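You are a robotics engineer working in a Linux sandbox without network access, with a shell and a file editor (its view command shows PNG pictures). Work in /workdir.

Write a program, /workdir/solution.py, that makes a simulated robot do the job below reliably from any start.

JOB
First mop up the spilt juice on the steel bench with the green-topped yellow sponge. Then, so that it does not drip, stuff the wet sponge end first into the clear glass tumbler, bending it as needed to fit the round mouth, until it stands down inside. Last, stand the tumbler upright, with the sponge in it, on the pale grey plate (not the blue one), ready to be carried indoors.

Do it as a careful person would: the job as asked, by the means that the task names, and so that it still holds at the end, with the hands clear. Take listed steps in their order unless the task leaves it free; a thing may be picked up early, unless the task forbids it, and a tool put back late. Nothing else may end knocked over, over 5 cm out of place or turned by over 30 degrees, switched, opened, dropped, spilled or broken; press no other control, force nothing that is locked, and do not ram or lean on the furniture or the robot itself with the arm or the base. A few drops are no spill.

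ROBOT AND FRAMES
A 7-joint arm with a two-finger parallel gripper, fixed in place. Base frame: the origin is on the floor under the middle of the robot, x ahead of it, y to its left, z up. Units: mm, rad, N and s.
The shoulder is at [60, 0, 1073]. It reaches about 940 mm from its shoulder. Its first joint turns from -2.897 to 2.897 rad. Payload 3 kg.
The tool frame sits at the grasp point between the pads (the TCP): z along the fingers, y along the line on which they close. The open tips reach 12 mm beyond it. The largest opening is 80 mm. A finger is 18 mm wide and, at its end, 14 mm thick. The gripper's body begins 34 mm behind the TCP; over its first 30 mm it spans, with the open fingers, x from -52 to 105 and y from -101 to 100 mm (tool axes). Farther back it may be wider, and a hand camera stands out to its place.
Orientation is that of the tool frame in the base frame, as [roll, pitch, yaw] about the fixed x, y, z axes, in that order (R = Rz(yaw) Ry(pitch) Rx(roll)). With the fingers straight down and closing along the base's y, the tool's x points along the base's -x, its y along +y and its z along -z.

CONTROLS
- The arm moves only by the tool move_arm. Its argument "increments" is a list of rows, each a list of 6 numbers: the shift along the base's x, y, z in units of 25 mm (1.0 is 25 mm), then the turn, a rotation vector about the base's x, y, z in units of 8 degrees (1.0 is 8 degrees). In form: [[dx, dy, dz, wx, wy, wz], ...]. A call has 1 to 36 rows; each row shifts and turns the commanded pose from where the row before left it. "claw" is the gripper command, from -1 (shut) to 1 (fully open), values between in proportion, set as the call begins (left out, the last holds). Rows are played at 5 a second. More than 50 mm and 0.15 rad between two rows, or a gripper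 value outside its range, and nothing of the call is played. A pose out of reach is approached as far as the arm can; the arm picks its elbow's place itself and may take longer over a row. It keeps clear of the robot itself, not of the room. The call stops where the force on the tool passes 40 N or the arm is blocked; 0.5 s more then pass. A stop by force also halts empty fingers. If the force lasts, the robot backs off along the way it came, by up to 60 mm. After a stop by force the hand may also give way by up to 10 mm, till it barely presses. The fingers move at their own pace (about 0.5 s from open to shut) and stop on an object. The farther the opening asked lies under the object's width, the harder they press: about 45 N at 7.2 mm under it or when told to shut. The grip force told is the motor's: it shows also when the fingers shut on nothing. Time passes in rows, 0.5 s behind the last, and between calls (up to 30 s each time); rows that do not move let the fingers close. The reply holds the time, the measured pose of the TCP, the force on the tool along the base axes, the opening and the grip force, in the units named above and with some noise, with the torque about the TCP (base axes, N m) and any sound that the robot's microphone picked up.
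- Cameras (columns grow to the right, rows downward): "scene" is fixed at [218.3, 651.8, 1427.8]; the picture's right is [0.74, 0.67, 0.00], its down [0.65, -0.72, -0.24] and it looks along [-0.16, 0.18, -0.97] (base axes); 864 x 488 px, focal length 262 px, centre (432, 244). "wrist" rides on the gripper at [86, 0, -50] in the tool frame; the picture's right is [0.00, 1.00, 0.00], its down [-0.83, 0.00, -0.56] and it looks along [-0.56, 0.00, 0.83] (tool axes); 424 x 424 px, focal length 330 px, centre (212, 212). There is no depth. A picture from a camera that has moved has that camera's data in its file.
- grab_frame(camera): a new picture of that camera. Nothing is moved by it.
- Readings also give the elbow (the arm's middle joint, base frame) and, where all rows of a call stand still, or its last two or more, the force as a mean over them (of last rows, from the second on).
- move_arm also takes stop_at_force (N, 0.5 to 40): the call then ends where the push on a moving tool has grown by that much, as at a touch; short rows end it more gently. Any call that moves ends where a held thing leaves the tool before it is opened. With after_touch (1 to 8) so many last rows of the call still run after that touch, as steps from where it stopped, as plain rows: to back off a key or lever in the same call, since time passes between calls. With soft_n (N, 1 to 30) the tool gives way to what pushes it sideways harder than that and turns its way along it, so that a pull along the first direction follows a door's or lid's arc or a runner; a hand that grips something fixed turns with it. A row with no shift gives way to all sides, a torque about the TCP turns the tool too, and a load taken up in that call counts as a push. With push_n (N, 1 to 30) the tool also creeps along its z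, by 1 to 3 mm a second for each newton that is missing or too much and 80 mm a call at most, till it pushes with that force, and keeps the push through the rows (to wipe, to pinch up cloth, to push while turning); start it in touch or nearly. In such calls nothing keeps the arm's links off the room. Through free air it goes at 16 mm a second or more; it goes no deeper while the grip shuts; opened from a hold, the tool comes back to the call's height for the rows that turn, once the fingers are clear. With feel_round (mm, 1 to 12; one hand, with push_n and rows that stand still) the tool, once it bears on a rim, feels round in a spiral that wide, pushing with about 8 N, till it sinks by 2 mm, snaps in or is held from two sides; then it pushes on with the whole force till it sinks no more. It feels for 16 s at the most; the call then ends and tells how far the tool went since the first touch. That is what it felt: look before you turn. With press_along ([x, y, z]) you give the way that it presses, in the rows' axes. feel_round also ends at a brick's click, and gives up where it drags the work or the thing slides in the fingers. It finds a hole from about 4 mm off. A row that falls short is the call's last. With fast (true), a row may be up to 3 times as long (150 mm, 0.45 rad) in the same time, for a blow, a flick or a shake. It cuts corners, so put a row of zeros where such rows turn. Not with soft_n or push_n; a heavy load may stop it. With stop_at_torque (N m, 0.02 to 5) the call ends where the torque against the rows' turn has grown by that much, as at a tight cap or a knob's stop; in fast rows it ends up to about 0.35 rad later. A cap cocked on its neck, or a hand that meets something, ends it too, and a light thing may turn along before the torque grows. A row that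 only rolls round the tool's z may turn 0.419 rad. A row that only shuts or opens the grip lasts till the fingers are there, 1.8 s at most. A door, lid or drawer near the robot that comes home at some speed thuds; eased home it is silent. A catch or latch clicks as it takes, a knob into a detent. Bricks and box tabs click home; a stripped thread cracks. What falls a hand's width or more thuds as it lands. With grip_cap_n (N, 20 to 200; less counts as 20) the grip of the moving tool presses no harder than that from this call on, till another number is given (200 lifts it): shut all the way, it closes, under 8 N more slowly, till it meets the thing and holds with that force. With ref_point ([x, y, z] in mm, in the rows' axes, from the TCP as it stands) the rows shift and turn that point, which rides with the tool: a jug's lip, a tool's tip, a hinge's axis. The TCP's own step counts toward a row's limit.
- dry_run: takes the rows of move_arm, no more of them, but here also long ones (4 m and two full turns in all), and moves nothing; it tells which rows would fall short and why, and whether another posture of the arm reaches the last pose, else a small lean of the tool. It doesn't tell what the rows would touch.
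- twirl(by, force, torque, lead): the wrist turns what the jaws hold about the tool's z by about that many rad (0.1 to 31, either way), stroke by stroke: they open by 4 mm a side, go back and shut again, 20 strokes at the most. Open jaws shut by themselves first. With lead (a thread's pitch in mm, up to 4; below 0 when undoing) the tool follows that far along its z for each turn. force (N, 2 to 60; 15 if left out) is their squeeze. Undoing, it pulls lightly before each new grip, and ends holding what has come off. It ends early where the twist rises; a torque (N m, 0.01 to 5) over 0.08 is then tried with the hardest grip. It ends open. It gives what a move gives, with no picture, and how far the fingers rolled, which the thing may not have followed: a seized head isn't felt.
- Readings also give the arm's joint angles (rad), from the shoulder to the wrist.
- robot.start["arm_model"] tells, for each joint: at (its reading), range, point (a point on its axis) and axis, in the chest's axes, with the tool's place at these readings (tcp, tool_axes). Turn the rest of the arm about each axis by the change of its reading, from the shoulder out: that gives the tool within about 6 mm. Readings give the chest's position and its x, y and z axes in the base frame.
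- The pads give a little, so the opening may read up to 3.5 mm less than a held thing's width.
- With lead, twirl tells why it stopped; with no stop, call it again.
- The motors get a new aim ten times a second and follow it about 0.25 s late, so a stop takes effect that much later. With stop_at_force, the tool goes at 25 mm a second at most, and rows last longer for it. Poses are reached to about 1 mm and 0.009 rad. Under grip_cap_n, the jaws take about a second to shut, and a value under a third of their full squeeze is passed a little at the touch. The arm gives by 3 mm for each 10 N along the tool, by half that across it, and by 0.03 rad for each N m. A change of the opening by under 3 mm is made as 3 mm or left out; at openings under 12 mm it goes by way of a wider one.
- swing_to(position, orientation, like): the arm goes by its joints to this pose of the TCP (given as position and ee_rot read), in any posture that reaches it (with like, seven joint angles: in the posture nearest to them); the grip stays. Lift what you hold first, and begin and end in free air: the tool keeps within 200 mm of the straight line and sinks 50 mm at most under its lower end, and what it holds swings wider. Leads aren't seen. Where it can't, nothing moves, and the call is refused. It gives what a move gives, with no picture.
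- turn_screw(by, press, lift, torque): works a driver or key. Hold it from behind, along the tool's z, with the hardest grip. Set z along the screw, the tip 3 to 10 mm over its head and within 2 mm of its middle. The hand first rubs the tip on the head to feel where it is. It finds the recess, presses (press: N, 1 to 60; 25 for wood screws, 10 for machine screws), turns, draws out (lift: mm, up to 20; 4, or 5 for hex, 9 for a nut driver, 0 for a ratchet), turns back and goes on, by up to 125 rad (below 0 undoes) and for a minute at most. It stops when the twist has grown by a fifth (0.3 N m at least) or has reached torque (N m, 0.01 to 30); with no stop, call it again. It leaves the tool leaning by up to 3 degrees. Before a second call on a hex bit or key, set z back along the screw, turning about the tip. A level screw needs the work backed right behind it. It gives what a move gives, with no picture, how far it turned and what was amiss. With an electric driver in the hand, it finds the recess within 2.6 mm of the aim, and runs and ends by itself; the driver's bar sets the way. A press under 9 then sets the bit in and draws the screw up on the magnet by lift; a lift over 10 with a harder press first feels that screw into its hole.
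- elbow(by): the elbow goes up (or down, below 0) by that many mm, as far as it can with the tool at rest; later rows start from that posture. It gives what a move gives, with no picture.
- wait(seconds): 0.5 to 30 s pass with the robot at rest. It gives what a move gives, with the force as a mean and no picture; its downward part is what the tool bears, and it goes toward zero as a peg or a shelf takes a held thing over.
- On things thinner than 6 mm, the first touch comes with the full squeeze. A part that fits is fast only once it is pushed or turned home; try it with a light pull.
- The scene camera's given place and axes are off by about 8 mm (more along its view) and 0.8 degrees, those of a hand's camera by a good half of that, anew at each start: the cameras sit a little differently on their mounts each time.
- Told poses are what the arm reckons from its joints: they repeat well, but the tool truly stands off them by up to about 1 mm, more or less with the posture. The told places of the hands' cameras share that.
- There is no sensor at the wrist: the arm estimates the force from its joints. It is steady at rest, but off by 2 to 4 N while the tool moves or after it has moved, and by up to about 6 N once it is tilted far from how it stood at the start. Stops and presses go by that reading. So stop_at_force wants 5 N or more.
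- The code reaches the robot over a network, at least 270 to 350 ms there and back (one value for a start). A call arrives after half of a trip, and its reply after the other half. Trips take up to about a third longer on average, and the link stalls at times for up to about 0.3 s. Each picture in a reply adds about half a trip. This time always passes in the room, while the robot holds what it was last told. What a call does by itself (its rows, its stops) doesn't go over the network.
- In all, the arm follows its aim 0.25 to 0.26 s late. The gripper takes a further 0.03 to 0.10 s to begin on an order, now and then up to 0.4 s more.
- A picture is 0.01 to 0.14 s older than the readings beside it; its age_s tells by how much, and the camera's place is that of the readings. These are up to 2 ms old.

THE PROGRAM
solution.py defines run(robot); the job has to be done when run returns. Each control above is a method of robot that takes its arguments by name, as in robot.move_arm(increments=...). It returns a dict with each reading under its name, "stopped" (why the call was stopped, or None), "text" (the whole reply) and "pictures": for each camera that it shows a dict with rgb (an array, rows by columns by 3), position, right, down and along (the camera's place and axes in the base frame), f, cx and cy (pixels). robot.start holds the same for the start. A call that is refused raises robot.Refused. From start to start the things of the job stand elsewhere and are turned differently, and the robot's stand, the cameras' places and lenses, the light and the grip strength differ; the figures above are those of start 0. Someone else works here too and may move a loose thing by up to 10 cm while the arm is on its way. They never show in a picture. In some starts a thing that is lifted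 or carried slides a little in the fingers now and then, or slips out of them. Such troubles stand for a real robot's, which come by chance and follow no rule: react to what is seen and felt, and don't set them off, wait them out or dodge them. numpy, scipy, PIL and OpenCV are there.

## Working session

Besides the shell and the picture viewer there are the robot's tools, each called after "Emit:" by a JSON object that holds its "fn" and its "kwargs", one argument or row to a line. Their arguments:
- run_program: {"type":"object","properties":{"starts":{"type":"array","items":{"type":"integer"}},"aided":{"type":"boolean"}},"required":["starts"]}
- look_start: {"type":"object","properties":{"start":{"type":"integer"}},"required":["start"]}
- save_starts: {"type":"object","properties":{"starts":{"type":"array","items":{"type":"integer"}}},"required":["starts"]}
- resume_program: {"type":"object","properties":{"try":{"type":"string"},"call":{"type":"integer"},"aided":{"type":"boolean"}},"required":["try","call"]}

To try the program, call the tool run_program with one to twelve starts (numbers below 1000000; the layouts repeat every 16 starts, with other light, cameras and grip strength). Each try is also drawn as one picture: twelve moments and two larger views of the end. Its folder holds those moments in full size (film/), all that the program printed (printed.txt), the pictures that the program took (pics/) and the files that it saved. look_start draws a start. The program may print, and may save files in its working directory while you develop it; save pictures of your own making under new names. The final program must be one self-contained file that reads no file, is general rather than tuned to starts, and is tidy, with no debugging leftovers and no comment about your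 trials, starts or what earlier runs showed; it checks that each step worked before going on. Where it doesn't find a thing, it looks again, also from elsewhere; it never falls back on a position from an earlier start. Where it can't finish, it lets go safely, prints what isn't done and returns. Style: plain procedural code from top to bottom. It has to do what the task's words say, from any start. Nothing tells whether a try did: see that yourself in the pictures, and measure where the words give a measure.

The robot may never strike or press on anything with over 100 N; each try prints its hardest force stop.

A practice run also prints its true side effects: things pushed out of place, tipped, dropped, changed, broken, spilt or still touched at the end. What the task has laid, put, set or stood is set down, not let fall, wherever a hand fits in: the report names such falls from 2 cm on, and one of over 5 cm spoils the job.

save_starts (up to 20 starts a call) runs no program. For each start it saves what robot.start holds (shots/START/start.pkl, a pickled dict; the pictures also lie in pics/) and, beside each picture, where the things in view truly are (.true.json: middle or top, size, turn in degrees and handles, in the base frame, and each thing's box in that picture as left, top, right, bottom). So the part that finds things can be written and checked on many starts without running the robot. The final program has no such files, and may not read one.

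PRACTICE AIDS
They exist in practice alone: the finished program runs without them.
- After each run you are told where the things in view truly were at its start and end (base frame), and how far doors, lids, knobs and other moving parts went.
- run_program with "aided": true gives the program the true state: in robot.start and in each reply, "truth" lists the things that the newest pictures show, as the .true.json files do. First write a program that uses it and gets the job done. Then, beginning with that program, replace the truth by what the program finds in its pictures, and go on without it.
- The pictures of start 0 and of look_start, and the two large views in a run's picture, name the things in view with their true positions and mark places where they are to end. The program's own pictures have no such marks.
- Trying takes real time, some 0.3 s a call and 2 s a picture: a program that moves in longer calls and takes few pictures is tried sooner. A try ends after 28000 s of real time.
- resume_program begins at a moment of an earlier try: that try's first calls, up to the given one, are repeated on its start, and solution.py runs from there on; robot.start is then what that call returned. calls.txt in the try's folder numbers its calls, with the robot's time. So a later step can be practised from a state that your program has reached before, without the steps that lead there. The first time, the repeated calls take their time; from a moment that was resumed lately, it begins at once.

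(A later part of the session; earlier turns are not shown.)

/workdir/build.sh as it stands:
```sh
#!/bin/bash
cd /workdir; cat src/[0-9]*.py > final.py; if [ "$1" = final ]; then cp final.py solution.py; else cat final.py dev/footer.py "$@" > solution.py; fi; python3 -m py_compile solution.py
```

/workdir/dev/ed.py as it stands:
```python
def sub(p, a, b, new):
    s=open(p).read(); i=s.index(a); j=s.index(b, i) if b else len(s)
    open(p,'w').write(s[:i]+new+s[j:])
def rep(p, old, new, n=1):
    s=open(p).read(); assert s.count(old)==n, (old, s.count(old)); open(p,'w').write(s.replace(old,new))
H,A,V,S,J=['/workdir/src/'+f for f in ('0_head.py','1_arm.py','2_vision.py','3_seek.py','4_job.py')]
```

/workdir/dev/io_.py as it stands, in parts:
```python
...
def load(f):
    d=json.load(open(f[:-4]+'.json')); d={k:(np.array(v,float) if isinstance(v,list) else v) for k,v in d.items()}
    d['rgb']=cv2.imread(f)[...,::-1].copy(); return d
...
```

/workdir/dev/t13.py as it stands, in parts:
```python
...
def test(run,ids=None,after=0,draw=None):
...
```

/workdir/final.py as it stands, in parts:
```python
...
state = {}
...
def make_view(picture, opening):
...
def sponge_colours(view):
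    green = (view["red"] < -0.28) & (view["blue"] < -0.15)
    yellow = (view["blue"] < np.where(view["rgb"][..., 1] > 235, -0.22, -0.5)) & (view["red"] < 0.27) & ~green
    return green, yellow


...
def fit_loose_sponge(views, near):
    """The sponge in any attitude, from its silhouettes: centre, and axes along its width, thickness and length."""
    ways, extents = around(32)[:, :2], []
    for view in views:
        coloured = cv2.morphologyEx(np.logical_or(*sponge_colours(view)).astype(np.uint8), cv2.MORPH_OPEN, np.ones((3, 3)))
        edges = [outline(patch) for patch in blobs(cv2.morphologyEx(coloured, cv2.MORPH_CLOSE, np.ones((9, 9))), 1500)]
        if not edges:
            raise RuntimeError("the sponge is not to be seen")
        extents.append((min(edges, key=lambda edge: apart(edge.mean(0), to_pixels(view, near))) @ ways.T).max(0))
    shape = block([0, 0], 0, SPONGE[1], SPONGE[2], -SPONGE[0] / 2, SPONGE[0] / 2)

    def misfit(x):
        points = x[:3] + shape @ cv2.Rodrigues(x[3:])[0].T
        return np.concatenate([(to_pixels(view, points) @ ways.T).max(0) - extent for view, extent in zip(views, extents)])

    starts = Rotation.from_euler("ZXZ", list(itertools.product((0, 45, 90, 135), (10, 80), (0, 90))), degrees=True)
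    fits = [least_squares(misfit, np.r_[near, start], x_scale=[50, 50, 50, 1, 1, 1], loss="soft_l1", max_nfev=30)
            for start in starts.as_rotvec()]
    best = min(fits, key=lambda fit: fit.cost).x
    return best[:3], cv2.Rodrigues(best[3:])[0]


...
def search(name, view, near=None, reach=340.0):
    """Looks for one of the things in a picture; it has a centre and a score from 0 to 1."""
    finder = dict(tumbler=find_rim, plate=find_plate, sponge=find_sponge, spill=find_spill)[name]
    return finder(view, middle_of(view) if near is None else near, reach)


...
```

```bash
cd /workdir && cat > dev/t14.py <<'E'
import sys,re,glob; sys.path.insert(0,'/workdir/dev')
from t13 import *
def cases():
    for d in sorted(glob.glob('/workdir/runs/0[12]*_*')):
        if int(d.split('/')[-1][:3])<19: continue
        try: L=open(d+'/log.txt').read().split('\n')
        except IOError: continue
        n=0
        for i,l in enumerate(L):
            if '= fit_loose_sponge' in l and n<2:
                k=int(re.search(r'#(\d+)',[x for x in L[:i] if ' look #' in x][-1]).group(1)); n+=1
                yield d.split('/')[-1],list(range(k-3,k+1))
def show(run,ids):
    V=pickle.load(open('/workdir/runs/%s/views.pkl'%run,'rb')); state.update(V[ids[0]]['state'])
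    views=[make_view(V[i]['cam'],V[i]['opening']) for i in ids]; ims=[]
    for v in views:
        im=v['rgb'][...,::-1].copy(); g,y=sponge_colours(v)
        m=cv2.morphologyEx(cv2.morphologyEx((g|y).astype(np.uint8),cv2.MORPH_OPEN,np.ones((3,3))),cv2.MORPH_CLOSE,np.ones((9,9)))
        cv2.drawContours(im,cv2.findContours(m,cv2.RETR_EXTERNAL,cv2.CHAIN_APPROX_NONE)[0],-1,(0,0,255),1)
        ims.append(im[30:310,60:364])
    return np.hstack(ims)
if __name__=='__main__':
    C=list(cases()); seen=set(); M=[]
    for r,ids in C:
        if r in sys.argv[1:] and r not in seen: seen.add(r); M.append(show(r,ids))
    cv2.imwrite('/workdir/pics/m.png',np.vstack(M))
E
python3 dev/t14.py 020_start76 020_start78 020_start80
```

```text
(no output)
```

View /workdir/pics/m.png

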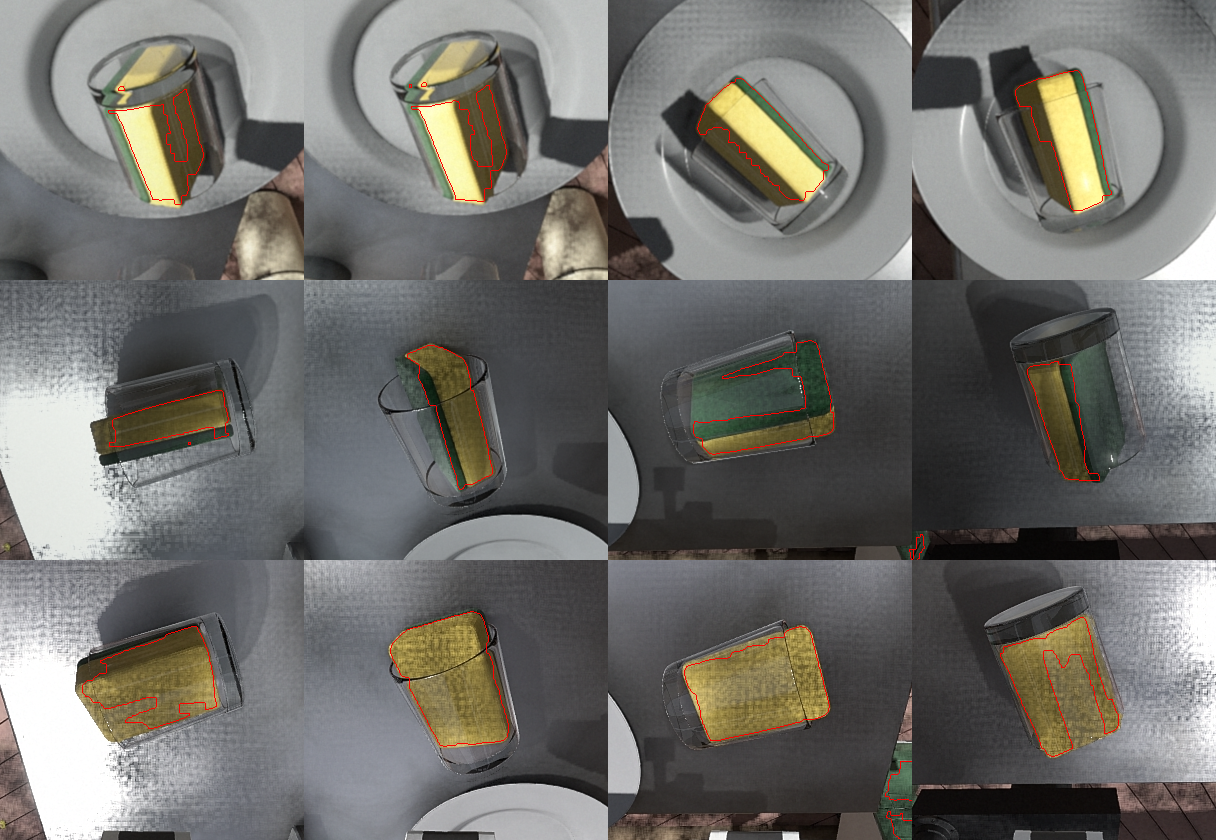

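```bash
cd /workdir && python3 - <<'E'
import sys; sys.path.insert(0,'dev')
from ed import *
rep(V,'''        coloured = cv2.morphologyEx(np.logical_or(*sponge_colours(view)).astype(np.uint8), cv2.MORPH_OPEN, np.ones((3, 3)))
        edges''','''        through_glass = (view["red"] + view["blue"] < -0.17) & (view["red"] < 0.27)
        coloured = cv2.morphologyEx(through_glass.astype(np.uint8), cv2.MORPH_OPEN, np.ones((5, 5)))
        edges''')
E
./build.sh; cat > dev/t15.py <<'E'
import sys; sys.path.insert(0,'/workdir/dev')
from t14 import *
M=[]
for r,ids in cases():
    if len(sys.argv)>1 and r not in sys.argv[1:]: continue
    M.append(test(r,ids)[20:290])
if len(sys.argv)>1: cv2.imwrite('/workdir/pics/m.png',cv2.resize(np.vstack(M),None,fx=.75,fy=.75,interpolation=cv2.INTER_AREA))
E
python3 dev/t15.py | sed -E 's/\[([0-9]+), [0-9, ]+\]/\1/'
```

```text
019_start64 31 sponge err [ 1.46 -0.17  1.72] scores [0.8  0.26] centre err [ 0.1  -0.49  1.51] tilt 0.1/0 (sponge 2.5) 0.7s
019_start65 28 sponge err [2.09 0.03 1.39] scores [0.84 0.28] centre err [0.68 0.28 0.84] tilt 17.7/18 (sponge 19.7) 0.7s
019_start66 105 sponge err [0.39 0.07 0.57] scores [0.42 0.18] centre err [ 1.06 -0.84  0.36] tilt 86.9/87 (sponge 88.1) 0.6s
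019_start67 39 sponge err [ 2.84 -0.65  4.62] scores [0.22 0.66] centre err [0.36 0.59 1.73] tilt 14.9/15 (sponge 17.3) 0.7s
019_start68 28 sponge err [ 0.65 -0.45  1.93] scores [0.28 0.65] centre err [-0.67  0.02  0.99] tilt 6.9/8 (sponge 9.0) 0.6s
019_start69 29 sponge err [-0.21  0.06 -1.19] scores [0.44 0.22] centre err [1.14 1.66 2.08] tilt 89.2/87 (sponge 87.9) 0.5s
019_start70 28 sponge err [ 1.7  -0.17  1.09] scores [0.8  0.24] centre err [0.21 0.8  0.17] tilt 7.4/8 (sponge 10.2) 0.6s
020_start71 28 sponge err [-0.82  1.15  1.6 ] scores [0.16 0.33] centre err [1.23 2.42 3.29] tilt 90.5/87 (sponge 87.8) 0.6s
020_start72 28 sponge err [0.49 0.04 1.19] scores [0.68 0.23] centre err [-0.    0.76  0.04] tilt 7.0/8 (sponge 9.9) 0.7s
020_start73 28 sponge err [-0.3  -0.34 -1.3 ] scores [0.39 0.18] centre err [ 0.1  -0.33  1.06] tilt 88.5/87 (sponge 88.5) 0.6s
020_start74 28 sponge err [0.76 0.14 0.29] scores [0.19 0.38] centre err [ 3.96  2.54 -1.36] tilt 88.8/87 (sponge 89.8) 0.6s
020_start75 27 sponge err [0.13 1.22 1.84] scores [0.74 0.34] centre err [ 0.3  -0.48  0.46] tilt 22.8/24 (sponge 23.3) 0.7s
020_start75 38 sponge err [0.37 0.08 0.64] scores [0.66 0.3 ] centre err [-0.21 -0.97  1.04] tilt 14.9/15 (sponge 17.2) 0.7s
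020_start76 29 sponge err [ 0.9  -0.35 -0.67] scores [0.31 0.3 ] centre err [ 0.27 -0.68  2.9 ] tilt 90.5/87 (sponge 85.3) 0.7s
020_start76 58 sponge err [ 0.98 -0.55 -0.28] scores [0.31 0.3 ] centre err [ 0.4  -0.65  3.21] tilt 90.3/87 (sponge 85.2) 0.7s
020_start77 28 sponge err [0.26 2.27 1.4 ] scores [0.77 0.3 ] centre err [-0.17 -0.28  1.28] tilt 0.4/0 (sponge 1.9) 0.6s
020_start77 57 sponge err [0.34 2.28 1.46] scores [0.75 0.3 ] centre err [ 0.16 -0.52  1.24] tilt 0.8/0 (sponge 1.7) 0.6s
020_start78 28 sponge err [-0.14  0.24 -0.14] scores [0.2  0.47] centre err [ 1.21 -0.64  0.88] tilt 87.9/87 (sponge 88.0) 0.6s
020_start78 56 sponge err [-0.3   0.39 -0.49] scores [0.19 0.45] centre err [ 0.65 -0.81  0.17] tilt 87.4/87 (sponge 87.1) 0.7s
020_start79 28 sponge err [ 0.23 -0.15  1.52] scores [0.17 0.36] centre err [-0.42 -1.56  0.68] tilt 86.2/87 (sponge 87.4) 0.6s
020_start80 28 sponge err [-0.43 -0.23  0.86] scores [0.19 0.5 ] centre err [-0.24  1.6   3.08] tilt 91.8/87 (sponge 88.1) 0.7s
```

```bash
cd /workdir && wc -l src/*.py && cat src/0_head.py src/1_arm.py
```

```text
   40 src/0_head.py
  259 src/1_arm.py
  349 src/2_vision.py
  124 src/3_seek.py
  406 src/4_job.py
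 1178 total
"""Mops up the juice, stuffs the sponge into the tumbler and stands the tumbler on the grey plate.

A pose is [x, y, z, az, tilt, roll] in mm and degrees: az is the heading of the hand's camera side,
and a positive tilt swings the fingers from straight down towards that heading.
A step that does not work out raises RuntimeError; the robot then lets go, looks again and goes on.
"""
import itertools

import cv2
import numpy as np
from scipy import ndimage
from scipy.optimize import least_squares, minimize
from scipy.spatial import cKDTree
from scipy.spatial.transform import Rotation

UP = np.array([0.0, 0.0, 1.0])
BENCH_HEIGHT = 860.0                    # first guess; measured from the tumbler's rim
SPONGE = np.array([92.5, 62.5, 30.0])   # length, width and thickness as they show in a picture
GREEN_LAYER = 4.0
RIM_RADIUS, RIM_HEIGHT, WALL_TAPER = 38.4, 91.0, 2.5
SEATED_HEIGHT = 15.0                    # of the sponge's top over the rim when it stands on the tumbler's floor
PLATE_RADIUS, PLATE_HEIGHT, PLATE_FLOOR = 133.0, 24.0, 6.0

GRIP_HEIGHT, SPONGE_OPENING = 21.0, 45.0
END_TILT, END_OFFSET = 40.0, 31.0       # the grip on the sponge's end: lean of the hand, way from the middle
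STUFF_HEIGHT = 19.0                     # of the TCP over the rim when the sponge is let go
PINCH_DEPTH, PINCH_OPENING = 16.0, 16.0 # the grip on the tumbler's wall
CARRY, CROSSING = 40.0, 58.0            # heights of the tumbler's foot over the bench; it may slide down in the fingers
WAIST, WAIST_OFFSET = 48.0, 6.0         # the grip round a fallen tumbler: way from its foot and from its axis
STAND_TILT = 70.0                       # from here a tumbler rights itself

LENS_AT = np.array([86.0, 0.0, -50.0])
LENS_AXES = np.array([[0.0, -0.8283, -0.5603], [1.0, 0.0, 0.0], [0.0, -0.5603, 0.8283]])
HAND_BOXES = [((-9, 9), (-54, 54), (-12, 12)), ((-10, 10), (-70, 70), (-34, -20)),
              ((-35, 35), (-102, 102), (-95, -34)), ((-52, 105), (-30, 30), (-95, -34)),
              ((-60, 60), (-60, 60), (-260, -95))]
HAND = np.array([point for box in HAND_BOXES
                 for point in itertools.product(*(np.linspace(a, b, (b - a) // 20 + 2) for a, b in box))])

state = {}


# ---------------------------------------------------------------- geometry and reach

def wrap(degrees):
    return (degrees + 180.0) % 360.0 - 180.0


def heading(degrees):
    return np.array([np.cos(np.radians(degrees)), np.sin(np.radians(degrees)), 0.0])


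def around(count):
    return np.array([heading(angle) for angle in np.arange(count) * 360.0 / count])


def apart(a, b):
    """Distance as seen from above."""
    return np.linalg.norm(np.asarray(a)[..., :2] - np.asarray(b)[..., :2], axis=-1)


def bearing(point):
    """Direction of a point as seen from the shoulder."""
    offset = point[:2] - state["arm"]["point"][0, :2]
    return np.degrees(np.arctan2(offset[1], offset[0]))


def axes(pose):
    return Rotation.from_euler("ZYX", [pose[3], -pose[4], 180.0 + pose[5]], degrees=True).as_matrix()


def pose_of(position, tool):
    az, pitch, roll = Rotation.from_matrix(tool).as_euler("ZYX", degrees=True)
    return np.r_[position, az, -pitch, wrap(roll - 180.0)]


def shifted(pose, shift):
    return np.r_[pose[:3] + shift, pose[3:]]


def backed(pose, distance):
    """The pose, drawn back along the fingers."""
    return shifted(pose, -distance * axes(pose)[:, 2])


def at_height(pose, z):
    return np.r_[pose[:2], z, pose[3:]]


def forward(q):
    """TCP, tool axes, and a point and axis of each joint."""
    arm = state["arm"]
    turn, shift, points, hinges = np.eye(3), np.zeros(3), [], []
    for point, axis, angle in zip(arm["point"], arm["axis"], q - arm["at"]):
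        points.append(turn @ point + shift)
        hinges.append(turn @ axis)
        step = cv2.Rodrigues(axis * angle)[0]
        shift = shift + turn @ (point - step @ point)
        turn = turn @ step
    return turn @ arm["tcp"] + shift, turn @ arm["tool"], np.array(points), np.array(hinges)


def solve(pose, q):
    """Joint angles for a pose, found from q on, and how strained they are (1 or more: not usable)."""
    low, high = state["arm"]["range"].T
    goal, weight = axes(pose), np.array([1, 1, 0.5, 1, 1, 1, 1])
    for _ in range(20):
        tcp, tool, points, hinges = forward(q)
        error = np.r_[(pose[:3] - tcp) / 300, cv2.Rodrigues(goal @ tool.T)[0].ravel()]
        if np.linalg.norm(error) < 2e-3:
            room = min((q - low).min() / 0.35, (high - q).min() / 0.35, (q[3] - 0.55) / 0.5, (q[5] - 0.2) / 0.4)
            return q, float(np.clip(1 - room, 0, 1))
        jacobian = np.vstack([np.cross(hinges, tcp - points).T / 300, hinges.T]) * weight
        step = weight * (jacobian.T @ np.linalg.solve(jacobian @ jacobian.T + 1e-3 * np.eye(6), error))
        q = np.clip(q + step * min(1.0, 0.4 / np.abs(step).max()), low, high)
    return q, 1.0 + np.linalg.norm(error)


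def wrist_roll(pose):
    """About where the last joint stands in a pose."""
    return np.radians(wrap(bearing(pose) - pose[3] - 135.0) - 45.0)


def strain(poses):
    """How strained a short run of poses is, and the elbow-up posture at the first of them."""
    roll, options = wrist_roll(poses[0]), []
    for seed in [roll] + [roll - np.sign(roll) * 2 * np.pi] * int(abs(roll + 0.785) > 2.2):
        q = np.clip([np.radians(bearing(poses[0])), 0.4, 0, 1.7, 0, 1.2, seed], *state["arm"]["range"].T)
        first, worst = q, cost = solve(poses[0], q)
        for pose in poses[1:] if worst < 1 else ():
            q, cost = solve(pose, q)
            worst = max(worst, cost)
        options.append((worst, first))
    return min(options, key=lambda option: option[0])


def easiest(options):
    """Of (cost, poses) options, the one that is cheapest once strain is counted; None if none is in reach."""
    best = None
    for cost, poses in sorted(options, key=lambda option: option[0]):
        if best and cost >= best[0]:
            break
        strained = strain(poses)[0]
        if strained < 1 and (not best or cost + 3 * strained < best[0]):
            best = (cost + 3 * strained, poses)
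    return best


def choose(options, purpose):
    best = easiest(options)
    if not best:
        raise RuntimeError("no clear pose in reach " + purpose)
    return best[1]


def turning(pose):
    """A small cost for turning the wrist from where it is."""
    return abs(wrist_roll(pose) - state["reply"]["joint angles"][6]) / 6


def crowding(pose, keep=None):
    """A cost for the hand coming near the tumbler or the plate, or reaching low towards the bench's back."""
    points = pose[:3] + HAND @ axes(pose).T
    height, cost = points[:, 2] - state["bench"], 0.0
    for name, radius, top in (("tumbler", RIM_RADIUS, RIM_HEIGHT), ("plate", PLATE_RADIUS, PLATE_HEIGHT)):
        if name != keep:
            gap = np.maximum(apart(points, state[name]) - radius, height - top).min() - 3
            cost += max(0.0, 1 - gap / 25) * 2 + max(0.0, 8 - gap)
    behind = np.minimum(points[:, 1] - pose[1] - 60, 58 - height).max()
    return cost + max(0.0, behind) / 8


# ---------------------------------------------------------------- moving

def note(reply):
    state.update(reply=reply, pose=pose_of(reply["position"], Rotation.from_euler("xyz", reply["ee_rot"]).as_matrix()))
    return reply


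def turn_between(a, b):
    """The rotation vector, in degrees, from one pose to another."""
    return Rotation.from_matrix(axes(b) @ axes(a).T).as_rotvec(degrees=True)


def is_at(pose):
    return np.linalg.norm(pose[:3] - state["pose"][:3]) < 8 and np.linalg.norm(turn_between(pose, state["pose"])) < 4


def follow(goals):
    """The goals with their headings counted the way round that the wrist can turn, and the strain on the way."""
    start, q, ends, worst = state["pose"], np.array(state["reply"]["joint angles"]), [], 0.0
    for goal in goals:
        turn, options = wrap(goal[3] - start[3]), []
        for extra in (0.0, -np.sign(turn) * 360.0):
            end, joints, costs = np.r_[goal[:3], start[3] + turn + extra, goal[4:]], q, []
            for pose in np.linspace(start, end, 4 + int(abs(turn + extra) / 20))[1:]:
                joints, cost = solve(pose, joints)
                costs.append(cost)
            options.append((max(costs) + costs[-1] + abs(extra) / 1200, end, joints, max(costs)))
            if max(costs) < 0.3 or abs(turn) < 5:
                break
        _, start, q, cost = min(options, key=lambda option: option[0])
        ends.append(start)
        worst = max(worst, cost)
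    return ends, worst


def move(*goals, speed=170.0, **options):
    """Moves through poses on straight legs, easing in and out. False if a call was stopped or fell short."""
    start, rows = state["pose"], []
    for goal in follow(goals)[0]:
        seconds = max(np.linalg.norm(goal[:3] - start[:3]) / speed, np.linalg.norm(goal[3:] - start[3:]) / 36.0)
        if seconds > 0.002:
            count = int(np.ceil(seconds * 5)) + 2
            steps = np.minimum(3, np.minimum(np.arange(count) + 1, count - np.arange(count)))
            rows += [start + share * (goal - start) for share in np.cumsum(steps) / steps.sum()]
            start = goal
    for first in range(0, len(rows), 36):
        poses = [state["pose"]] + rows[first:first + 36]
        increments = [np.r_[(b[:3] - a[:3]) / 25, turn_between(a, b) / 8].tolist() for a, b in zip(poses, poses[1:])]
        if note(state["robot"].move_arm(increments=increments, **options))["stopped"] or not is_at(poses[-1]):
            return False
    return True


def grip(opening, rows=4):
    for _ in range(3):
        if not note(state["robot"].move_arm(increments=[[0.0] * 6] * rows, claw=opening / 40.0 - 1.0))["stopped"]:
            break


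def holding():
    """Whether the fingers press on something."""
    return state["reply"]["gripper_force"] > 1.5 and state["reply"]["opening"] > 1.2


def take_hold(name, points, level):
    """Notes what the fingers hold, its outline, and the tilt and roll of the hand in which it is to be set down."""
    state.update(held=name, level=level, load=(points - state["pose"][:3]) @ axes(state["pose"]))


def release(opening=80.0):
    state.update(held=None, load=np.zeros((0, 3)))
    grip(opening)


def check_hold():
    if state["held"] and not holding():
        name = state["held"]
        state.update({"held": None, "load": np.zeros((0, 3)), name: np.r_[state["pose"][:2], state[name][2]]})
        raise RuntimeError("the %s slipped out of the fingers" % name)


def go(*goals, **options):
    """Moves through poses, and makes sure that the hand arrives and keeps what it holds."""
    arrived = move(*goals, **options)
    check_hold()
    if not arrived and not is_at(goals[-1]):
        raise RuntimeError("the arm did not get there: %s" % (state["reply"]["stopped"] or "out of reach"))


def hanging(pose):
    """How far the hand, with what it holds, reaches under the TCP."""
    return -(np.vstack([HAND, state["load"]]) @ axes(pose)[2]).min()


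def raised(pose, *others):
    """The pose, lifted as far as needed to pass over the things of the job in it and in the others."""
    floor = state["bench"] + (CROSSING if state["held"] == "tumbler" else state["tallest"] + 18)
    return at_height(pose, max(pose[2], floor + max(hanging(other) for other in (pose, *others))))


def drawn_in(pose, radius):
    """The pose, moved towards the shoulder until it is no farther out than that."""
    return shifted(pose, -max(0.0, apart(pose, state["arm"]["point"][0]) - radius) * heading(bearing(pose)))


def travel(goal, **options):
    """Goes up, across and down to a pose; far out, the hand comes nearer to turn."""
    start = state["pose"]
    if apart(start, goal) < 12 and np.abs(wrap(goal[3:] - start[3:])).max() < 8:
        return go(goal, **options)
    first, last, routes = raised(start, goal), raised(goal, start), []
    for detour, radius in ((0.0, np.inf), (0.2, 720.0), (0.3, 620.0)):
        route = [first, drawn_in(first, radius), drawn_in(last, radius), last, goal]
        routes.append((follow(route)[1] + detour, route))
        if routes[-1][0] < 0.5:
            break
    go(*min(routes, key=lambda route: route[0])[1], **options)


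def lower_to(pose, force, speed=20.0):
    """Goes gently down to a pose; returns how far above it the hand was held up."""
    for _ in range(3):
        before = state["pose"][2]
        if move(pose, speed=speed, stop_at_force=force) or not 3 < before - state["pose"][2] or state["pose"][2] < pose[2] + 3:
            break
    check_hold()
    return state["pose"][2] - pose[2]
```

```bash
cd /workdir && cat src/4_job.py
```

```text
# ---------------------------------------------------------------- the sponge

def sponge_grip(sponge, az, offset, tilt, roll=0.0):
    """The pose for a grip across the sponge, offset along its length."""
    z = state["bench"] + GRIP_HEIGHT + 0.7 * abs(roll)
    return np.r_[sponge["centre"][:2] + offset * heading(az)[:2], z, az, tilt, roll]


def any_grips(sponge):
    reach = SPONGE[0] / 2 - 18
    for turn, offset, tilt, roll in itertools.product((0, 180), (0, -0.5, 0.5, -1, 1), (0, 10, -10, -18, 20, 30, 40), (0, -7, 7)):
        pose = sponge_grip(sponge, sponge["az"] + turn, offset * reach, tilt, roll)
        blocked = sum(max(0.0, 4 - apart(pose, other) / 8) for other in state["blocked"])
        yield abs(tilt) / 25 + abs(roll) / 8 + abs(offset) * 0.7 + blocked + crowding(pose) + turning(pose), [pose, raised(pose)]


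def end_grips(sponge):
    for turn in (0, 180):
        pose = sponge_grip(sponge, sponge["az"] + turn, -END_OFFSET, END_TILT)
        if abs(wrap(pose[3] - state["wipe"])) < 35:
            yield crowding(pose), [pose, raised(pose)]


def take_sponge(sponge, grips):
    """Looks again from just above the sponge that lies flat, then grips it."""
    pose = choose(list(grips(sponge)), "to grip the sponge")[0]
    travel(raised(pose), claw=1.0)
    view = look()
    seen, rim = find_sponge(view, sponge["centre"], 160.0), find_rim(view, state["tumbler"], 130.0, 0.55)
    if rim and apart(rim["centre"], state["tumbler"]) > 8:
        state["tumbler"] = rim["centre"]
        raise RuntimeError("the tumbler has been moved")
    if not seen or apart(seen["centre"], sponge["centre"]) > 5 or abs(wrap(2 * (seen["az"] - sponge["az"]))) > 12:
        doubt("sponge")
    if lower_to(pose, 10.0) > 4:
        state["blocked"].append(pose)
        raise RuntimeError("the hand met something over the sponge")
    grip(SPONGE_OPENING)
    if not holding():
        raise RuntimeError("the fingers missed the sponge")
    take_hold("sponge", block(sponge["centre"], sponge["az"], *SPONGE[:2], state["bench"], state["bench"] + SPONGE[2]), pose[4:])
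    state.update(handled=True, seated=False)


def wipe_poses(az, juice):
    """The poses of the hand, holding the sponge by its end, for overlapping strokes over the juice."""
    frame = np.array([heading(az), heading(az + 90)])
    flat = juice @ frame.T
    middle, half = (flat.max(0) + flat.min(0)) / 2, np.maximum(np.ptp(flat, axis=0) / 2 - [22, 12], [22, 12])
    poses = []
    for lane, across in enumerate(np.linspace(-half[1], half[1], int(2 * half[1] / 32) + 2)):
        for along in (-half[0], half[0])[::1 if lane % 2 == 0 else -1]:
            point = (middle + [along - END_OFFSET, across]) @ frame
            poses.append(np.r_[point[:2], state["bench"] + GRIP_HEIGHT - 2.5, az, END_TILT - 3, 0])
    return poses


def plan_wipe(juice):
    options = []
    for az in np.arange(-180, 180, 15):
        poses = wipe_poses(az, juice)
        poses = poses[:2] + poses[-2:]
        options.append((max(crowding(pose) for pose in poses) + abs(wrap(az - bearing(poses[0]) + 30)) / 90, poses))
    return choose(options, "to wipe the bench")[0][3]


def lower_onto_spill(headings, spare=0.0):
    """Brings the held thing down on the spill's place, with the hand at the easiest of some headings."""
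    name, options = state["held"], []
    for az in headings:
        pose = np.r_[state["spill"], az, state["level"]]
        pose = at_height(shifted(pose, -axes(pose) @ state["load"].mean(0)), state["bench"] + hanging(pose))
        options.append((crowding(pose, name) + turning(pose), [pose, raised(pose)]))
    pose = choose(options, "to set the %s down" % name)[0]
    travel(shifted(pose, 32 * UP))
    lower_to(shifted(pose, -spare * UP), 9.0)
    state[name] = state["spill"] + RIM_HEIGHT * UP * (name == "tumbler")


def lay_sponge_on_spill():
    """Lays the held sponge on the spill as it lay before, turned so that the hand can take it by its end."""
    lower_onto_spill([state["wipe"], state["wipe"] + 180])
    release()
    go(raised(state["pose"]))


def topple(sponge):
    """Tips a sponge that stands on an edge onto a broad side, with the shut fingers."""
    options, height = [], sponge["size"][2]
    for way, turn in itertools.product((sponge["az"] + 90, sponge["az"] - 90), (0, 90, 180, 270)):
        top = np.r_[sponge["centre"][:2], state["bench"] + height - 4, way + turn, 0, 0]
        start, end = shifted(top, -42 * heading(way)), shifted(top, (0.35 * height + 5) * heading(way))
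        landing = sponge["centre"] + (height / 2 + 15) * heading(way)
        cost = crowding(start) + crowding(end) + max(0.0, 110 - apart(landing, state["tumbler"])) / 10 + turning(start)
        options.append((cost + apart(landing, state["spill"] + [0, 40, 0]) / 40, [start, end, raised(start)]))
    start, end = choose(options, "to tip the sponge over")[:2]
    travel(raised(start), claw=-1.0)
    lower_to(start, 8.0)
    move(end, speed=25.0, stop_at_force=10.0)
    go(raised(state["pose"]), speed=80.0)


def take_sponge_by_its_end():
    """Brings the sponge to the spill and takes it by one end, with the hand leaning back."""
    for _ in range(5):
        sponge = locate("sponge")
        if apart(sponge["centre"], state["tumbler"]) < RIM_RADIUS + 7:
            raise RuntimeError("the sponge is askew in the tumbler")
        if sponge["size"][2] > SPONGE[2]:
            topple(sponge)
        elif apart(sponge["centre"], state["spill"]) < 40 and easiest(list(end_grips(sponge))):
            take_sponge(sponge, end_grips)
            end = sponge_in_hand(look())
            if end and abs(end["width"] - SPONGE[1]) < 6 and end["reach"] > 68:
                state["width"] = end["width"]
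                return end
            release()
        else:
            take_sponge(sponge, any_grips)
            lay_sponge_on_spill()
    raise RuntimeError("the sponge cannot be taken by its end")


def juice_left():
    """Points of the bench, at and about the spill, that still look orange; seen in strips past the held sponge."""
    views = [look_at(state["spill"], 290.0, 25.0, pixel=(212, 28))]
    points, middle = grid(state["spill"], 75.0, 1.0, state["bench"]), state["pose"]
    for shift in (38.0, -38.0):
        go(shifted(middle, shift * heading(middle[3])))
        views.append(look())
    near = cKDTree(state["juice"]).query(points)[0] < 15
    wet = np.zeros(near.shape, bool)
    for view in views:
        hidden = cv2.dilate(held_patch(view).astype(np.uint8), np.ones((11, 11))) > 0
        orange = np.where(hidden | (view["red"] < -0.25 * view["blue"]), 0.0, view["red"] - view["blue"])
        wet |= near & (sample(view, orange, points) > 0.16)
    return points[sum(blobs(wet, 12), np.zeros(wet.shape)) > 0]


def mop():
    """Wipes to and fro over the spill until the camera finds no juice there."""
    juice = state["juice"]
    for _ in range(3):
        poses = wipe_poses(state["wipe"], juice)
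        if state["pose"][2] > poses[0][2] + 10:
            travel(shifted(poses[0], 15 * UP))
        go(*poses, *poses[-2::-1], speed=35.0)
        go(shifted(state["pose"], 30 * UP), speed=60.0)
        juice = juice_left()
        if not len(juice):
            state["mopped"] = True
            return
    raise RuntimeError("juice is still on the bench")


def upright_pose(end, az, tip):
    """The pose in which the held sponge hangs straight down with its tip at a point."""
    tool = axes([0, 0, 0, az, END_TILT - 90, 0])
    tool = Rotation.align_vectors([-UP], [tool @ end["along"]])[0].as_matrix() @ tool
    return pose_of(tip - tool @ end["tip"], tool)


def held_end(before):
    """The held sponge's free end and a picture of it; stops if it can no longer go into the tumbler first."""
    view = look()
    end = sponge_in_hand(view, state["width"]) or before
    if end["reach"] < 64 or abs(end["droop"]) > 18 or abs(end["skew"]) > 10:
        raise RuntimeError("the sponge has slid in the fingers")
    return end, view


def stuff(end):
    """Turns the sponge end down, lines it up with the mouth by eye and pushes it in."""
    end, rim, options = held_end(end)[0], state["tumbler"], []
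    for az in np.arange(-180, 180, 15):
        deep = upright_pose(end, az, rim - (end["reach"] - STUFF_HEIGHT) * UP)
        options.append((crowding(deep, "tumbler") + turning(deep) + max(0.0, heading(az)[1]), [deep, shifted(deep, 110 * UP)]))
    az = choose(options, "over the tumbler")[0][3]
    travel(upright_pose(end, az, rim + 26 * UP))
    end, view = held_end(end)
    confirm_tumbler(view)
    mouth = upright_pose(end, az, rim + 8 * UP)
    go(mouth, speed=40.0)
    if lower_to(shifted(mouth, -32 * UP), 8.0, 15.0) > 4:
        raise RuntimeError("the sponge does not go into the mouth")
    confirm_tumbler(look())
    lower_to(at_height(state["pose"], rim[2] + STUFF_HEIGHT), 15.0)
    release()
    state["tallest"] = RIM_HEIGHT + 40
    go(shifted(backed(state["pose"], 45), 15 * UP), speed=60.0)


# ---------------------------------------------------------------- the tumbler

def inspect_tumbler():
    """Looks straight down on the tumbler; returns the upper end of the sponge in it, or None."""
    return sponge_in_tumbler(locate("tumbler", 4.0)["view"])


def stands_down(end):
    return end["top"][2] < state["tumbler"][2] + SEATED_HEIGHT + 11


def seat(end):
    """Presses the sponge down with the fingertips until it stands on the tumbler's floor."""
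    options = []
    for turn, tilt in itertools.product((0, 180), (0, 12, -12, 24, -24)):
        tips = 12 * np.cos(np.radians(tilt)) + 9 * abs(np.sin(np.radians(tilt)))
        pose = np.r_[(end["top"] + state["tumbler"])[:2] / 2, state["tumbler"][2] + SEATED_HEIGHT - 5 + tips, end["across"] + turn, tilt, 0]
        pose[:2] -= 12 * axes(pose)[:2, 2]
        options.append((abs(tilt) / 12 + turning(pose), [pose, raised(pose)]))
    pose = choose(options, "to press the sponge down")[0]
    travel(raised(pose), claw=20 / 40.0 - 1.0)
    confirm_tumbler(look())
    short = lower_to(pose, 18.0)
    go(raised(state["pose"]), speed=60.0)
    if short > 6:
        raise RuntimeError("the sponge does not go down in the tumbler")
    state["seated"] = True


def tumbler_outline(lean):
    return state["tumbler"] + np.vstack([RIM_RADIUS * around(24), (RIM_RADIUS - 3) * around(24) - RIM_HEIGHT * UP]) @ lean.T


def pinch_pose(rim, side, hand, tilt, lean=np.eye(3)):
    """The pose for a pinch of the wall on one side of a rim; hand (1 or -1) says which way the camera faces."""
    taper = Rotation.from_rotvec(heading(side + 90) * WALL_TAPER, degrees=True).as_matrix()
    offset = (RIM_RADIUS - 0.8) * heading(side) - (PINCH_DEPTH - abs(tilt) / 5) * UP
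    return pose_of(rim + lean @ offset, lean @ taper @ axes([0, 0, 0, side + 90 * hand, tilt, 0]))


def plate_poses(hand, tilt):
    """Ways to hold the tumbler on the plate, at its middle or, if that is far out, a little nearer."""
    towards, rim = bearing(state["plate"]), state["plate"] + (PLATE_FLOOR + RIM_HEIGHT - PLATE_HEIGHT) * UP
    for turn, short in itertools.product(np.arange(-100, 101, 25), (0, 10, 20)):
        pose = pinch_pose(rim - short * heading(towards), towards + 180 + turn, hand, tilt)
        yield short / 8 + abs(turn) / 400, [shifted(pose, (CROSSING - PLATE_FLOOR) * UP), pose]


def take_tumbler(end, lean=np.eye(3)):
    """Pinches the tumbler's wall beside a flat side of the sponge; returns the side, hand and tilt of the pinch."""
    options = []
    for hand, tilt in itertools.product((1, -1), (0, 12, -12, 22, -22, 32)):
        if options and abs(tilt) / 12 > min(option[0] for option in options):
            continue
        there = easiest(list(plate_poses(hand, tilt)))
        for side in (end["across"], end["across"] + 180) if there else ():
            pose = pinch_pose(state["tumbler"], side, hand, tilt, lean)
            strained = strain([pose, raised(pose)])[0]
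            if strained < 1:
                swing = abs(wrist_roll(pose) - wrist_roll(there[1][0])) / 4
                narrow = (end["top"] - state["tumbler"]) @ lean @ heading(side) / 6
                options.append((abs(tilt) / 12 + there[0] + 3 * strained + swing + narrow + crowding(pose, "tumbler"), side, hand, tilt))
    if not options:
        raise RuntimeError("no grip on the tumbler reaches the plate")
    _, side, hand, tilt = min(options)
    pose = pinch_pose(state["tumbler"], side, hand, tilt, lean)
    astride = shifted(pose, 1.5 * heading(side))
    travel(shifted(astride, 65 * lean @ UP), claw=PINCH_OPENING / 40.0 - 1.0)
    confirm_tumbler(look(), lean)
    if lower_to(astride, 16.0) > 5:
        raise RuntimeError("the fingers do not get over the tumbler's wall")
    go(pose, speed=20.0)
    grip(0.0, 6)
    if not holding() or state["reply"]["opening"] > 9:
        release(PINCH_OPENING)
        raise RuntimeError("the fingers missed the tumbler's wall")
    take_hold("tumbler", tumbler_outline(lean), pinch_pose(state["tumbler"], side, hand, tilt)[4:])
    return side, hand, tilt


def leave_tumbler():
    """Opens the fingers a little and draws them up."""
    release(min(80.0, state["reply"]["opening"] + 12))
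    go(shifted(state["pose"], 35 * UP), speed=40.0)
    go(raised(state["pose"]))


def carry_to_plate(side, hand, tilt):
    """Carries the tumbler low along the bench's front, lifts it over the plate's brim and stands it in the middle."""
    centre, ring = state["tumbler"], PLATE_RADIUS + RIM_RADIUS + 12
    over, down = choose(list(plate_poses(hand, tilt)), "over the plate")
    route = [at_height(pinch_pose(centre, side, hand, tilt), over[2]), over]
    if apart(centre, state["plate"]) > ring + 40:
        back = np.clip(state["plate"][1] - centre[1], 0.6 * ring, 0.97 * ring)
        gate = shifted(over, [np.sign(centre[0] - state["plate"][0]) * np.sqrt(ring ** 2 - back ** 2), -back, 0])
        route = [shifted(pose, (CARRY - CROSSING) * UP) for pose in (route[0], gate)] + [gate, over]
    go(route[0], speed=25.0)
    go(*route[1:], speed=110.0)
    seen = ring_clarity(look(), state["plate"], PLATE_RADIUS) > 0.6
    if lower_to(shifted(down, -2.5 * UP), 8.0) > 8 and not seen:
        raise RuntimeError("the tumbler did not meet the plate's floor")
    state["tumbler"] = down[:3] - RIM_RADIUS * heading(down[3] - 90 * hand) + PINCH_DEPTH * UP
    leave_tumbler()


def stand_up(lean):
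    """Grips the lying tumbler round its waist, turns it mouth up and lets it right itself on the spill's place."""
    axis, options = lean @ UP, []
    az, rise = np.degrees([np.arctan2(axis[1], axis[0]), np.arcsin(axis[2])])
    for roll in (0, -12, 12, -24, 24):
        pose = backed(np.r_[state["tumbler"] - (RIM_HEIGHT - WAIST) * axis, az, rise, roll], WAIST_OFFSET)
        options.append((abs(roll) / 12 + crowding(pose, "tumbler"), [pose, backed(pose, 70)]))
    pose, over = choose(options, "to grip the fallen tumbler")
    travel(over, claw=1.0)
    if lower_to(pose, 12.0, 15.0) > 6:
        raise RuntimeError("the fingers do not get round the fallen tumbler")
    grip(0.0, 6)
    if not holding() or state["reply"]["opening"] < 1.7 * RIM_RADIUS:
        release()
        raise RuntimeError("the fingers missed the fallen tumbler")
    take_hold("tumbler", tumbler_outline(lean), [STAND_TILT, 0.0])
    go(raised(state["pose"]), speed=25.0)
    lower_onto_spill(bearing(state["spill"]) + np.arange(-90, 91, 15), 12.0)
    release()
    go(backed(state["pose"], 70), speed=20.0)


def recover_tumbler():
    """Looks how the tumbler came to rest after a setback, and sets it upright if it leans or lies."""
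    found = locate_fallen_tumbler()
    if found:
        state["tumbler"], frame = found
        lean = Rotation.align_vectors([frame[:, 2]], [UP])[0].as_matrix()
        if lean[2, 2] < np.cos(np.radians(45)):
            stand_up(lean)
        elif lean[2, 2] < np.cos(np.radians(5)):
            across = lean.T @ frame[:, 1]
            carry_to_plate(*take_tumbler(dict(top=state["tumbler"], across=np.degrees(np.arctan2(across[1], across[0]))), lean))


# ---------------------------------------------------------------- the job

def begin(robot):
    model, chest = robot.start["arm_model"], np.array(robot.start["chest position"], float)
    hinges = np.array(model["axis"], float)
    arm = dict(at=np.array(model["at"]), range=np.array(model["range"]), point=np.array(model["point"]) + chest,
               axis=hinges / np.linalg.norm(hinges, axis=1, keepdims=True), tcp=np.array(model["tcp"]) + chest,
               tool=Rotation.from_matrix(np.array(model["tool_axes"]).T).as_matrix())
    state.clear()
    state.update(robot=robot, arm=arm, mount=np.zeros(6), bench=BENCH_HEIGHT, tallest=RIM_HEIGHT,
                 held=None, load=np.zeros((0, 3)), handled=False, mopped=False, seated=False, doubted=np.zeros(3), blocked=[])
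    note(robot.start)


def let_go():
    """Sets down whatever is still in the fingers and takes the hand up."""
    try:
        if state["held"] == "tumbler":
            lower_onto_spill(state["pose"][3] + np.arange(0, 360, 30), 6.0)
            leave_tumbler()
        elif state["held"]:
            go(raised(state["pose"]), speed=60.0)
            lay_sponge_on_spill()
    except (RuntimeError, state["robot"].Refused):
        if state["held"]:
            move(at_height(state["pose"], state["bench"] + hanging(state["pose"])), speed=20.0, stop_at_force=10.0)
        release()
    move(raised(state["pose"]), speed=80.0)


def work(upset):
    """Does what is still to be done; True once the tumbler is seen on the plate with the sponge in it."""
    if "juice" not in state:
        survey()
        calibrate()
        state["juice"] = locate("spill")["points"]
    if state["seated"]:
        locate("plate")
        if upset:
            recover_tumbler()
    end = inspect_tumbler() if state["mopped"] else None
    if not end:
        state["wipe"] = plan_wipe(state["juice"])
        free_end = take_sponge_by_its_end()
        if not state["mopped"]:
            mop()
        stuff(free_end)
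    elif not state["seated"] or not stands_down(end):
        seat(end)
    elif apart(state["tumbler"], state["plate"]) > 34:
        carry_to_plate(*take_tumbler(end))
    else:
        go(shifted(state["pose"], 60 * UP - 60 * heading(bearing(state["pose"]))))
        return True
    return False


def run(robot):
    begin(robot)
    upset = False
    for _ in range(16):
        try:
            if work(upset):
                print("Done: the juice is mopped up and the tumbler stands on the grey plate with the sponge in it.")
                return
            upset = False
        except (RuntimeError, robot.Refused) as setback:
            print("Setback:", setback)
            upset = not upset
            let_go()
    steps = ["mopping up the juice", "standing the sponge in the tumbler", "standing the tumbler on the grey plate"]
    print("Not done:", ", ".join(steps[state["mopped"] + state["seated"]:]) + ".")
```

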